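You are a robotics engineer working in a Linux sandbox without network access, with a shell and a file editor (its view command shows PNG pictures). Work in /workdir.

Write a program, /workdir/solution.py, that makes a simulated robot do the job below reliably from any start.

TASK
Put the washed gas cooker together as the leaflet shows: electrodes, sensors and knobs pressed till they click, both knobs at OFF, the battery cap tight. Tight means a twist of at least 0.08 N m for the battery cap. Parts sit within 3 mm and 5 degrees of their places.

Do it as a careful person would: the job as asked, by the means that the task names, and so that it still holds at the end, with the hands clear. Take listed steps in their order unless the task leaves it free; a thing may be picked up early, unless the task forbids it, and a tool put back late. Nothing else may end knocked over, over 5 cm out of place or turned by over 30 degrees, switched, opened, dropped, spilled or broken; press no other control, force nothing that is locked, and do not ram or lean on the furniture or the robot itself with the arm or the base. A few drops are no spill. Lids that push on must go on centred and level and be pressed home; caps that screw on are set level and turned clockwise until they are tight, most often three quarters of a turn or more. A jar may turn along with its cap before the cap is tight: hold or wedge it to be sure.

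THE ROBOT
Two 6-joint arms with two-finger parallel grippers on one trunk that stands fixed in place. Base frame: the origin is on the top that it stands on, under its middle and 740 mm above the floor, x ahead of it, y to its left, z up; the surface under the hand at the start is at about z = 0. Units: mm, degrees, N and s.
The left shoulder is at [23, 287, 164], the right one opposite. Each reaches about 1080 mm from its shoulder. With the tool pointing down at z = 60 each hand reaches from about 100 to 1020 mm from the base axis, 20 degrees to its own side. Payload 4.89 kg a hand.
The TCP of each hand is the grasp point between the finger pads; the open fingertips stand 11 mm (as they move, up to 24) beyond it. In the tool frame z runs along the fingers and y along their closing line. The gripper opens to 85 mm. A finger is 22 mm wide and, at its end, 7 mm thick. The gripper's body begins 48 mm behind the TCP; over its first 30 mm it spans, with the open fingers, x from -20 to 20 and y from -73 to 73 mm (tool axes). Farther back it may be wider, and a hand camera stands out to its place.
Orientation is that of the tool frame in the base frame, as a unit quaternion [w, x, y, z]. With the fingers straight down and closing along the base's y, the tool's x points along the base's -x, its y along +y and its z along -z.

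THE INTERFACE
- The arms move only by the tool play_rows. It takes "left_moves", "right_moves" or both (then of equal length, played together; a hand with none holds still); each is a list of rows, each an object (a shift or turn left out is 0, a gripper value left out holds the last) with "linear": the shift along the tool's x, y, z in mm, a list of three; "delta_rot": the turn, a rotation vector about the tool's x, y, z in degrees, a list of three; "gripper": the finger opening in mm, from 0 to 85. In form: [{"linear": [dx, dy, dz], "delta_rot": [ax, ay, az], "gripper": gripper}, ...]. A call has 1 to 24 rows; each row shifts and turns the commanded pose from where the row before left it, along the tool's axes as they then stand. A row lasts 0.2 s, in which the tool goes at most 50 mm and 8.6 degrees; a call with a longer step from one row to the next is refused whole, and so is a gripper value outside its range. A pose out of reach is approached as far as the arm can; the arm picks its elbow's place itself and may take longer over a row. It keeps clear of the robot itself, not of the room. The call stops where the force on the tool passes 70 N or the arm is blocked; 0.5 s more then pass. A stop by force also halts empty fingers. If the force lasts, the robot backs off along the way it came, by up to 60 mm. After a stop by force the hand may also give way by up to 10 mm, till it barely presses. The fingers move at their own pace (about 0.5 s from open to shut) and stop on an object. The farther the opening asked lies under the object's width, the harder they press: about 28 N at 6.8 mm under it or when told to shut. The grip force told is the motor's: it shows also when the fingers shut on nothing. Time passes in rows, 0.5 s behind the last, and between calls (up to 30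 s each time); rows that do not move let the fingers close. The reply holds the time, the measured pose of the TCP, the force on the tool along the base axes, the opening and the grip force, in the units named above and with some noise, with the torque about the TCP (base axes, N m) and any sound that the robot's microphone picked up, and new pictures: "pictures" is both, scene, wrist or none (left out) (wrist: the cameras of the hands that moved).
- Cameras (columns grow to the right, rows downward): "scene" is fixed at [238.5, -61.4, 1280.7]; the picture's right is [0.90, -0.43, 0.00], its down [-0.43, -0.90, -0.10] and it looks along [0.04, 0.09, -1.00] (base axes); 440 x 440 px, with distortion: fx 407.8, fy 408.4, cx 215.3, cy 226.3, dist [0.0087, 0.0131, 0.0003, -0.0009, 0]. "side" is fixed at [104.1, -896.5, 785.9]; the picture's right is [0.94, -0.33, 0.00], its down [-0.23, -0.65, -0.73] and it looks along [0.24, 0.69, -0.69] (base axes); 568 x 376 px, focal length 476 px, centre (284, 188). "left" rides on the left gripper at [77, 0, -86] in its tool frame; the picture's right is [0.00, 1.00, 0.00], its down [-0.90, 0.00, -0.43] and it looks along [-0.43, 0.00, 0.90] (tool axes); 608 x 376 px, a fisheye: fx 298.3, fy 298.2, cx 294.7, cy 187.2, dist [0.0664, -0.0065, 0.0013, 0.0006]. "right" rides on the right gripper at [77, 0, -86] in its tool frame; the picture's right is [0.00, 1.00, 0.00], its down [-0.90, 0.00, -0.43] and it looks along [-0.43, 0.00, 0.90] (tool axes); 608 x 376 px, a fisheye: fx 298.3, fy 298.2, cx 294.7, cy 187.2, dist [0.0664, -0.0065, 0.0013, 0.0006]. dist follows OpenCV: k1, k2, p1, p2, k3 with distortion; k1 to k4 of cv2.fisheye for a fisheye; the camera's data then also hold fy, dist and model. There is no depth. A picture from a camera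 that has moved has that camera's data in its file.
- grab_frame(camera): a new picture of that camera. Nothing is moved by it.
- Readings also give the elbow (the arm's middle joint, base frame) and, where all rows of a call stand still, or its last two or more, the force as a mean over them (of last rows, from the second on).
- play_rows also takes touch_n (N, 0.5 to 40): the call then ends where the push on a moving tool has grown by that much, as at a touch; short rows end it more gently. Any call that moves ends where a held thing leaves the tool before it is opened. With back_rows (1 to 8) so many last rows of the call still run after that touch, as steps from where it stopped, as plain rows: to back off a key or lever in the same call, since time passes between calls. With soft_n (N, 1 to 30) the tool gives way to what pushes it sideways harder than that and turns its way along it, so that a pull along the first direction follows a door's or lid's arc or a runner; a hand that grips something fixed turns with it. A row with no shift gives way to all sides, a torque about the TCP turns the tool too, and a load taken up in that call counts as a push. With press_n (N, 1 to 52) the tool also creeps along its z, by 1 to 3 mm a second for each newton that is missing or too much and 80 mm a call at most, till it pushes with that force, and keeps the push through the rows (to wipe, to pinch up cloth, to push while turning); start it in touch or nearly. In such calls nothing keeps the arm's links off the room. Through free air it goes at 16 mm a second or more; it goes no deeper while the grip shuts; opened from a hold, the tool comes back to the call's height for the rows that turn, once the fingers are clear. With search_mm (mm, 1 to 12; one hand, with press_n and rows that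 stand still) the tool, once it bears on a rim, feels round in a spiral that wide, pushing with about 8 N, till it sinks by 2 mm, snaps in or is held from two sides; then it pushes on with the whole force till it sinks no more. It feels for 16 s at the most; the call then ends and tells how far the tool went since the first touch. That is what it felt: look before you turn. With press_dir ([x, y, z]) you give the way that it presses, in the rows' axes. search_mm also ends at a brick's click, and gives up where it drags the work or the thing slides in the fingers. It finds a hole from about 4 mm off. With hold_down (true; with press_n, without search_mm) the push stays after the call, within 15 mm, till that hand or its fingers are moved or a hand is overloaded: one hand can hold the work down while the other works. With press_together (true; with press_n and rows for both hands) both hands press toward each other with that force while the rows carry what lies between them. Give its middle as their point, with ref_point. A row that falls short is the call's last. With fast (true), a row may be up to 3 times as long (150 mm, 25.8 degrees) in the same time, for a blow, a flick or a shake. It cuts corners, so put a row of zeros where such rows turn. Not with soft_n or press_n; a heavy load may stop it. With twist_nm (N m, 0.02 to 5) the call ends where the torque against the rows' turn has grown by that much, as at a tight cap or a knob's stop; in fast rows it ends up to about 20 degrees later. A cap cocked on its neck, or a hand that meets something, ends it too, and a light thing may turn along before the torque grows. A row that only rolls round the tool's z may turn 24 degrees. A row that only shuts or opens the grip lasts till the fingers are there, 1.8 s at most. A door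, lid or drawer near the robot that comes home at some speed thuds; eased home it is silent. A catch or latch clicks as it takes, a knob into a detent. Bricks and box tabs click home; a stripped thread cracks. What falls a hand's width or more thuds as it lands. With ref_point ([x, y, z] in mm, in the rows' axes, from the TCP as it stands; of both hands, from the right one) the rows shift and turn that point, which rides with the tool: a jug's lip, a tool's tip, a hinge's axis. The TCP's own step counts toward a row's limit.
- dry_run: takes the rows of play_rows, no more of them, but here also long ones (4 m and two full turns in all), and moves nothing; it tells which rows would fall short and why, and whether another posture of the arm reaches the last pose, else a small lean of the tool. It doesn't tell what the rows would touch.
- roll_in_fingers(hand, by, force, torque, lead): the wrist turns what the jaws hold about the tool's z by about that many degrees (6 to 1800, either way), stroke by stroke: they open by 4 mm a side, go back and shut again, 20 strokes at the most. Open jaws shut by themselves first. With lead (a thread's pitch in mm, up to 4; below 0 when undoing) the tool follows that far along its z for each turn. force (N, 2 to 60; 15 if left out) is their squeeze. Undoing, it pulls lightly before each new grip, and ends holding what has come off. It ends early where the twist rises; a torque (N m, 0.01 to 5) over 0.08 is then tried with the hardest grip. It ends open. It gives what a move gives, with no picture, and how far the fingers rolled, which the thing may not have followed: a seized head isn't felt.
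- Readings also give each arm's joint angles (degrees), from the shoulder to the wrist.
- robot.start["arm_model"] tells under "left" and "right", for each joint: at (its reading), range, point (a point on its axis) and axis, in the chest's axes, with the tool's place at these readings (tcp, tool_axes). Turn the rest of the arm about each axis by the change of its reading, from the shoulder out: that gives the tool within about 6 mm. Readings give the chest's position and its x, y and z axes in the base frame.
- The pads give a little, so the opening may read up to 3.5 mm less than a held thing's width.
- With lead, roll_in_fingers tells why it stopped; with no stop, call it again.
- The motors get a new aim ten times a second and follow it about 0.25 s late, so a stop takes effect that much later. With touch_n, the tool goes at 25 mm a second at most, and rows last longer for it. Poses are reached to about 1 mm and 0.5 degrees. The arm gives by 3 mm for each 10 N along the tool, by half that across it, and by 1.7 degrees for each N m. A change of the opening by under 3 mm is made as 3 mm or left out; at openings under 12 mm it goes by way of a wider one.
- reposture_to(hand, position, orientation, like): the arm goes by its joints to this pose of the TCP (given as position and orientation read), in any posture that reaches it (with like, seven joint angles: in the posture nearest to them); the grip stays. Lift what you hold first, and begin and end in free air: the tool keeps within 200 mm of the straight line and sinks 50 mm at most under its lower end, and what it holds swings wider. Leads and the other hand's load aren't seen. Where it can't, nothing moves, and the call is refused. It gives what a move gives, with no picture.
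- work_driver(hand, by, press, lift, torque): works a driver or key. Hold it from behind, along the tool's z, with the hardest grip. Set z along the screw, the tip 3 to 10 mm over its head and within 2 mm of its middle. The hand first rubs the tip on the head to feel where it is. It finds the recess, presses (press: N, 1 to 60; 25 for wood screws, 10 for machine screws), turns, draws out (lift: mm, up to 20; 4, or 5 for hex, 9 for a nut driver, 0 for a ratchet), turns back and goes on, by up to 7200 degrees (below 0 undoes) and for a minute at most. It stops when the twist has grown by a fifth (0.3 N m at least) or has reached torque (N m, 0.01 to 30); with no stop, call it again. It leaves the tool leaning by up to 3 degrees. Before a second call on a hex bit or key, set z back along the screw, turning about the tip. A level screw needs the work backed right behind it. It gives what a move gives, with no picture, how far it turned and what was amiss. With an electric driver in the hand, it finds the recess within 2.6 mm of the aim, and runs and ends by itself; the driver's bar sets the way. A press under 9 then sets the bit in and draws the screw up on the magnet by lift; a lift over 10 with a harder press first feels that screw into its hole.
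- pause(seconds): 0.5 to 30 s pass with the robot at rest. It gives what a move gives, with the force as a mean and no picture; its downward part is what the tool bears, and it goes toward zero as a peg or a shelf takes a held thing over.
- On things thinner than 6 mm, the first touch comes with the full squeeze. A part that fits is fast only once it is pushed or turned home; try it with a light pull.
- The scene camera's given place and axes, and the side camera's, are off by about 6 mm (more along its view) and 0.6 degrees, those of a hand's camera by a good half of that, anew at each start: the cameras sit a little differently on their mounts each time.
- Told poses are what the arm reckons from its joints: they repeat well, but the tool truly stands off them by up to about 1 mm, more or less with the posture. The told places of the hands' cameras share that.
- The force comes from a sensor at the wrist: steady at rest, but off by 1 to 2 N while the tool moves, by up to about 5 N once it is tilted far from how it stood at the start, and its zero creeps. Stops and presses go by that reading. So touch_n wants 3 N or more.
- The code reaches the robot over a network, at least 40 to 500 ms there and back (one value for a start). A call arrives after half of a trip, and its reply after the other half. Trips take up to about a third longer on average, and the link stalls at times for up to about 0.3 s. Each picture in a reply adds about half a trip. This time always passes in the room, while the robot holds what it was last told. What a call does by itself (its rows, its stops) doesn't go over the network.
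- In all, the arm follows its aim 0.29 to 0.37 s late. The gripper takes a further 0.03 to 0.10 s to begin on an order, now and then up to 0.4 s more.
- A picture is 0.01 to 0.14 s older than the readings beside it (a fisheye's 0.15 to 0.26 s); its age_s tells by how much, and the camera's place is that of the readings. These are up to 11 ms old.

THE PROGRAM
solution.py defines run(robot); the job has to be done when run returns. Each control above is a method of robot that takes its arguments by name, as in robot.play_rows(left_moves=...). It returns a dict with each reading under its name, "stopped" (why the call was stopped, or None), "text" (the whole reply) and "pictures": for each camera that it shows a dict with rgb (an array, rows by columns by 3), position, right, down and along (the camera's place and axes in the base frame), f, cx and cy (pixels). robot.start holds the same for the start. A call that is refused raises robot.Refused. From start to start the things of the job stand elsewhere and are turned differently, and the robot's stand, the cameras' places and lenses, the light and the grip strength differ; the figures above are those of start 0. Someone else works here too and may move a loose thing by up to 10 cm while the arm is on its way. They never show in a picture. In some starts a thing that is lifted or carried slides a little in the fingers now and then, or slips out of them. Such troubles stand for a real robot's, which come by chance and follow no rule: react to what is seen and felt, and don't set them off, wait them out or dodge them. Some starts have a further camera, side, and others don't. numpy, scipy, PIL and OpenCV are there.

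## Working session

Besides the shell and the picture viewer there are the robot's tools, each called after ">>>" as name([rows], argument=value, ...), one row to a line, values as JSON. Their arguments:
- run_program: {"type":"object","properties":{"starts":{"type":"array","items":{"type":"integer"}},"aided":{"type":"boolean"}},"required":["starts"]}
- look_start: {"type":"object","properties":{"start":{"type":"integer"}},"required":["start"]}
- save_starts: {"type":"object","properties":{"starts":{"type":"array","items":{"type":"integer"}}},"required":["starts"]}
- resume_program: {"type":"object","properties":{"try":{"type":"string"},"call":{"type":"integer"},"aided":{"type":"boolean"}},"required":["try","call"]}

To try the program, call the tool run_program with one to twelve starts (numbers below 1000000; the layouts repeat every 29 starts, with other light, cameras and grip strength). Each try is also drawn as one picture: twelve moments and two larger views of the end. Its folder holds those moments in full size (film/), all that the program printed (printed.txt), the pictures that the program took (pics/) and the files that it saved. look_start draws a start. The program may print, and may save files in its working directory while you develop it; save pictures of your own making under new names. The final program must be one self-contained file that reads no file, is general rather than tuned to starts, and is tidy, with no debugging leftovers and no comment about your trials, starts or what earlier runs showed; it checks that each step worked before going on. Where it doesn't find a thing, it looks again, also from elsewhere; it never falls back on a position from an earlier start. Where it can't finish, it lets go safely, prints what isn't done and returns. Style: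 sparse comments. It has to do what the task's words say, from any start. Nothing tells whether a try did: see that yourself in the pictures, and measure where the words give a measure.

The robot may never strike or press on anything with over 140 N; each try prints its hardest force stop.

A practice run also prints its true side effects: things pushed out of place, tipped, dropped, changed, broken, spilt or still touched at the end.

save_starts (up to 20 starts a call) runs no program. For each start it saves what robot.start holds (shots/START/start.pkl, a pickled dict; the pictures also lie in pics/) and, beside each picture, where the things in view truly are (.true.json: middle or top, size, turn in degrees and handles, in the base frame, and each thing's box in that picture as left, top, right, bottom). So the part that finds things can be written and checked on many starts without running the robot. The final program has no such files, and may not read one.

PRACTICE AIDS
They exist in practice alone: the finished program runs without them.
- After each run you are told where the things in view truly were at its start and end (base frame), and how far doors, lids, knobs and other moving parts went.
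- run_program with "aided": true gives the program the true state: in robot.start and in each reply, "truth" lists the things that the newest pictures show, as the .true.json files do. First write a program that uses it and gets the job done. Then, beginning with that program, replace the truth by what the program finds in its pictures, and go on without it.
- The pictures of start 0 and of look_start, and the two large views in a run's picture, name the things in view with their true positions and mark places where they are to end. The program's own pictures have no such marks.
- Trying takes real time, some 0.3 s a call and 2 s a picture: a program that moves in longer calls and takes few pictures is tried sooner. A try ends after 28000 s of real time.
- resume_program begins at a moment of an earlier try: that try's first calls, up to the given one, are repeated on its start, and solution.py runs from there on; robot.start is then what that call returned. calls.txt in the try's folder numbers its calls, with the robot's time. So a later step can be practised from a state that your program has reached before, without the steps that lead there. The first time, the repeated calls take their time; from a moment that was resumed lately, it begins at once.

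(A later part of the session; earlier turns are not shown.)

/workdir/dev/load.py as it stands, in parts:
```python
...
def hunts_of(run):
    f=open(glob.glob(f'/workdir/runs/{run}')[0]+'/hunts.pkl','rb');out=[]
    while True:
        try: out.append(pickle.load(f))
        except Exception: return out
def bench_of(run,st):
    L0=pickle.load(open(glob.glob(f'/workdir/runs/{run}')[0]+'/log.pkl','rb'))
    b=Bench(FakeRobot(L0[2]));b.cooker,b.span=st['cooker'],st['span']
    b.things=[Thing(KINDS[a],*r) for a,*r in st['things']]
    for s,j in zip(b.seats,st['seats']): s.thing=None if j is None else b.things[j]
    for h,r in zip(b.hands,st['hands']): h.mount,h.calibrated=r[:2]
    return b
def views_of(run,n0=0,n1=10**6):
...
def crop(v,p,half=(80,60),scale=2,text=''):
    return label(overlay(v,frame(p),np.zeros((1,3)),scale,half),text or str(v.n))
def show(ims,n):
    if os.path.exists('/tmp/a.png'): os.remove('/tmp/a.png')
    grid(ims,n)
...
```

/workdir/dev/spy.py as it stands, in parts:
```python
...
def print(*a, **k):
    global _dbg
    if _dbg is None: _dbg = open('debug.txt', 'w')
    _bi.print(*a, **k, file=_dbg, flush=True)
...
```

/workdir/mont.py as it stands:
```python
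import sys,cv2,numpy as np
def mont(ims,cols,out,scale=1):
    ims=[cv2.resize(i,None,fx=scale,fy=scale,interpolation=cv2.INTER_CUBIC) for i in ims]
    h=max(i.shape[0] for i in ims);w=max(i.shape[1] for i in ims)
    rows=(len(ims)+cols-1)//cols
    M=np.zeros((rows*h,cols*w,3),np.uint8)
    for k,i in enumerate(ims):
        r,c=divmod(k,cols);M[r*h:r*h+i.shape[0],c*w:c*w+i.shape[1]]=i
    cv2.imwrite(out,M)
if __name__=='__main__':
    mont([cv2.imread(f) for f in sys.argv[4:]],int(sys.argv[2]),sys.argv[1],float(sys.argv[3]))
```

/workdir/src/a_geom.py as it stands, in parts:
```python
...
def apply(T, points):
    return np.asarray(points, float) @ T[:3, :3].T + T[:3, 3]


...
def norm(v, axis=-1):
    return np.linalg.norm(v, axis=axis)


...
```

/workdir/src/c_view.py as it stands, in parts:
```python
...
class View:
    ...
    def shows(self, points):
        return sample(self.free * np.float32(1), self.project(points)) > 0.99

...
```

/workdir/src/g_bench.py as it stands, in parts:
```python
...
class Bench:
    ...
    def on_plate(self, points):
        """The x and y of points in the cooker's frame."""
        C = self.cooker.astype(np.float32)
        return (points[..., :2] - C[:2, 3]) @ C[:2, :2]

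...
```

```bash
cd /workdir && grep -v 'fallen?' runs/025_start139/debug.txt | awk '/^== 3 spark electrode 5/{p=1} /^== 6/{exit} p' | cut -c1-230; echo; grep -v 'fallen?' runs/025_start135/debug.txt | awk '/^== 10/{p=1} /hunt comb/{if(p)exit} p' | cut -c1-230
```

```text
== 3 spark electrode 5 # 187 656.1
  plan direct left [ 466. -348.    4.] tilt 90 1.7 9 55 [164.  44. -36.] 17.3 [502. -69.  68.] 0
  look [ 451.8 -356.2    4.4] [0.2 1. ] 0.69 [1.14 0.52] False
   #192 play_rows {'touch_n': 3} stopped in row 16 (left hand): the force on the tool changed by as much as was asked; the commanded pose now l 
  at [ 0.7 -0.2  1.4] [-1.   1.1  0.8]
  shut [ 0.7 -0.2  1.4] [-1.   1.1  0.3] 8.7
  lifted [-0.8  1.2 -0.8] 8.7 50
  in hand [-0.4  0.3 -0. ] 0.6 slid [-0.   0.3 -2.8] 0.57 8.7
  cooker [-0.4  0.4  0.1] [0.   0.06 0.35] 0.69 0.24
   #198 play_rows {'touch_n': 4} stopped in row 9 (left hand): the force on the tool changed by as much as was asked; the commanded pose now li 
  down [-0.2 -0.4  1.6] [-2.4  4.2  4.4] 8.7 False
   #199 play_rows {'press_n': 24, 'press_dir': [-0.907917441498721, -0.005299701204086571, 0.419115536087084]} None {'heard': 'snap'}
  pressed [ 0.4 -1.   0.3] [-7.7  5.4 24. ] 8.7 True
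  cooker [-0.   0.7  0.4] [-0.01  0.1   0.34] 0.67 0.45
  seated [-0.3  0.1  0.4] [-0. -0. -0.] 0.56 0.53
== 4 large spill ring 0 # 201 697.1
  plan direct left [221. 356.   7.] tilt 0 0 5 85 [  88. -152.  -11.] 17.2 [488. 115.  61.] 0
  look [221.2 356.1   0. ] [0.1 0. ] 0.72  False
  at [-1.1  0.4  0.1] [ 0.2 -0.2  0.1]
  shut [-1.3 -0.9 -1.5] [ 1.9 -0.5  2.5] 12.3
  lifted [ 0.6 -0.1 -2.2] 6.1 94
  hang [-0.1 -0.6  0.9 -2.1 -0.4  0.4] 0.69 6.1
  cooker [ 1.1 -0.1 -0.2] [0.   0.01 0.4 ] 0.66 0.34
   #209 play_rows {'touch_n': 4} stopped in row 13 (left hand): the force on the tool changed by as much as was asked; the commanded pose now l 
  down [ 0.3  0.4 -1.2] [3.3 0.4 0.9] 6.1 False
  pressed [ 0.5  0.3 -1. ] [2.4 1.4 5.8] 6.1 False
  cooker [ 0.8 -0.1 -0.1] [0.01 0.   0.37] 0.58 0.44
  seated [ 0.5 -1.8  2.4] [ 0.  0. -0.] 0.57 0.62
== 5 small spill ring 0 # 212 726.0
  plan direct left [ 360. -298.    7.] tilt 0 0 5 85 [123. 123.   9.] 18.2 [479. -90.  61.] 0
  look [ 360.2 -297.9   -0. ] [0.2 0. ] 0.75  False
  at [ 0.  -0.2 -0.2] [-0.4  0.3 -0.1]
  shut [-0.1 -0.5 -1.7] [-1.1  0.3  3.4] 11.2
  lifted [-0.1  0.6 -0.8] 5.5 86
  INJECT row 8 of 13
small spill ring: the left arm was stopped on its way
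== 5 small spill ring 1 # 219 742.1
  LOST at [ 466. -124.  172.]
  hunt examine small spill ring [ 466. -124.  172.] 4 # 224 cpu 128
  plan direct left [ 467. -117.   76.] tilt 0 0 5 85 [ 76. 159.  11.] 15.0 [479. -90.  61.] 0
  look [ 467.3 -117.1   68.9] [0.4 0. ] 0.61  False
  at [-0.1 -0.4 -0.4] [1.1 0.1 0.2]
  shut [-0.2 -0.1 -1.3] [-0.1 -0.1  3.3] 10.8
   #229 play_rows {'touch_n': 10} stopped in row 5 (left hand): the force on the tool changed by as much as was asked; the commanded pose now li {'heard': 'pop'}
  lifted [-1.2 -3.1  1.7] 6.5 12
   #230 play_rows {'pictures': 'wrist'} None {'heard': 'pop'}
  hang [ 0.1 -0.   4.5  4.6 -0.6 -1.1] 0.3 5.5
  cooker [-0.1  0.  -0.4] [0.01 0.01 0.09] 0.14 0.32
   #231 play_rows {} stopped in row 9 (left hand): the held thing left the tool; the commanded pose is now the measured one 
  down [ 0.4 -0.4 -3.7] [2.7 0.8 2.6] 0.0 False
small spill ring: it slipped out of the fingers
== 5 small spill ring 2 # 236 820.3
  LOST at [479. -90.  65.]
  hunt examine small spill ring [479. -90.  65.] 4 # 241 cpu 160
  plan direct left [ 527. -131.   73.] tilt 5 0 5 85 [ -44. -171.  -12.] 15.7 [479. -90.  61.] 0
  look [ 526.3 -130.    65.8] [0.7 0. ] 0.67  False
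  at [ 0.  -0.4 -0.2] [ 0.4  0.  -0.7]
  shut [ 0.  -0.4 -2.2] [ 1.8 -1.7  3. ] 11.6
  lifted [ 1.5 -0.1 -2. ] 6.1 82
  hang [ 0.2 -0.5  1.1 -2.6  3.  -1. ] 0.66 6.1
  cooker [-0.2  0.  -0.2] [0.   0.   0.01] 0.14 0.32
calibrated left [449.1  24.   61.4] [ 2.67  2.81 -4.41  0.47 -0.01 -0.08] 0.64 0.48
   #254 play_rows {'touch_n': 4} stopped in row 13 (left hand): the force on the tool changed by as much as was asked; the commanded pose now l 
  down [ 0.6 -0.7  1. ] [2.7 0.3 0. ] 6.1 False
  pressed [ 0.5 -0.3 -0.9] [ 2.2 -0.8  4.7] 6.1 False
  cooker [-0.3 -0.6 -0.1] [-0.    0.01  0.08] 0.64 0.42
  seated [1.5 2.1 2.9] [-0.  0. -0.] 0.58 0.66

== 10 large burner cap 0 # 402 1612.1
  plan direct left [ 478. -417.    7.] tilt 0 3.0 58 55 [ 85. 147.  -9.] 12.2 [474. 100.  87.] 0
  look [ 477.8 -417.    -0. ] [0.4 0. ] 0.7  False
  at [ 0.   0.5 -0.5] [-1.1 -0.4 -0.1]
  shut [-0.   0.6 -0.8] [-1.3 -0.6  2.8] 58.3
   #407 play_rows {'touch_n': 10} stopped in row 10 (left hand): the held thing left the tool; the commanded pose is now the measured one 
  lifted [-1.1 -0.5 -1. ] 25.7 51
large burner cap: it slipped out of the fingers
== 10 large burner cap 1 # 408 1627.8
  LOST at [474. 100. 124.]
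  hunt examine large burner cap [474. 100. 124.] 4 # 414 cpu 452
  hunt verify large burner cap [479. 137.  91.] 8 # 419 cpu 468
```

```bash
cd /workdir && cat > dev/t67.py <<'E'
import sys; sys.path.insert(0,'/workdir/dev')
from load import *
ims=[]
for run,n in (('025_start118',383),('025_start122',388),('025_start117',424),('025_start139',422),('025_start144',390)):
    h=[h for h in hunts_of(run) if h[2]=='battery' and (h[0]==n or '144' in run)][0];n=h[0]
    b=bench_of(run,h[5]);V=views_of(run,n-6,n)[-4:]
    ims+=[crop(v,apply(b.cooker,(-83,0,12)),(35,30),4,run[-3:]) for v in V]
show(ims,4)
E
python3 dev/t67.py
```

```text
(no output)
```

View /tmp/a.png

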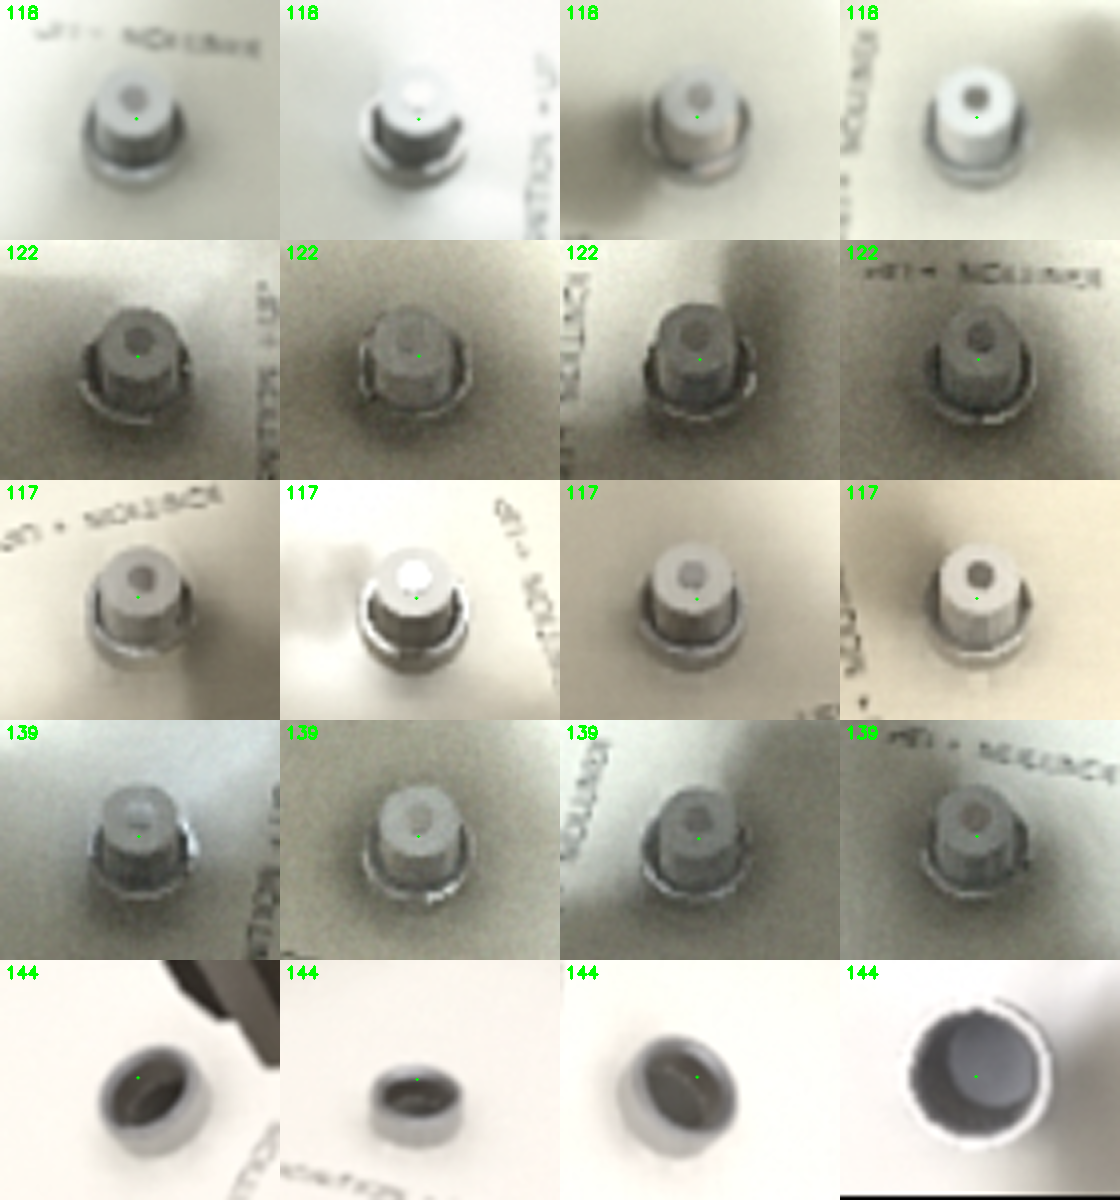

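```bash
cd /workdir && cat > dev/t68.py <<'E'
import sys; sys.path.insert(0,'/workdir/dev')
from load import *
ims=[]
for run,kn,p in (('025_start120','large burner head',(615,-117,26)),('025_start135','small burner head',(612,125,19)),('025_start141','knob bezel',(595,62,15))):
    H=[h for h in hunts_of(run) if h[2]==kn];n0,n1=H[-1][0]-60,H[-1][0]
    b=bench_of(run,H[-1][5]);V=views_of(run,n0,n1);p=np.array(p,float)
    print(run,b.on_plate(p),[(h[0],h[1],h[3].round()) for h in H])
    V=[v for v in V if v.shows(p[None])[0] and norm(v.eye-p)<350]
    V=sorted(V,key=lambda v:-b.on_plate(v.eye)[0]+.5*abs(v.eye[1]-p[1]))[:4]
    ims+=[crop(v,p,(75,60),2) for v in V]+[np.zeros((240,300,3),np.uint8)]*(4-len(V))
show(ims,4)
E
python3 dev/t68.py
```

```text
025_start120 [ 177.00623384 -129.01560021] [(213, 'examine', array([ 549., -133.,  187.])), (218, 'verify', array([567., -93.,  90.])), (223, 'comb', array([ 549., -133.,  187.])), (228, 'examine', array([433., 111.,  61.])), (233, 'verify', array([497., 118.,  91.])), (238, 'verify', array([541., 138.,  85.])), (244, 'examine', array([437., -95.,  61.])), (249, 'verify', array([333.,  -0.,  92.])), (254, 'verify', array([ 538., -106.,   89.]))]
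025_start135 [178.16621103 125.67987094] [(217, 'examine', array([480., 324., 198.])), (230, 'examine', array([534., 106., 159.])), (239, 'comb', array([534., 106., 159.])), (243, 'verify', array([639., 260.,  42.])), (249, 'verify', array([282.,  23.,  24.])), (254, 'verify', array([280., -41.,  24.])), (259, 'verify', array([652., 280.,  22.])), (264, 'examine', array([434., 100.,  62.])), (270, 'verify', array([504., 104.,  86.])), (274, 'examine', array([ 437., -106.,   62.])), (280, 'verify', array([ 470., -111.,   78.]))]
025_start141 [156.30843662 105.18776246] [(310, 'examine', array([580., 121., 255.])), (315, 'verify', array([537., 107.,  84.])), (320, 'verify', array([569.,  15.,  88.])), (325, 'comb', array([580., 121., 255.])), (329, 'verify', array([450., 173.,  24.])), (334, 'verify', array([554., 174.,  27.])), (339, 'verify', array([827., 235.,  22.])), (343, 'verify', array([354., 173.,  30.])), (348, 'examine', array([439.,  58.,  62.])), (353, 'verify', array([537., 100.,  98.])), (358, 'verify', array([573.,  -9.,  83.])), (363, 'examine', array([ 441., -148.,   62.])), (368, 'verify', array([ 539., -153.,  116.])), (373, 'verify', array([ 522., -191.,   91.]))]
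```

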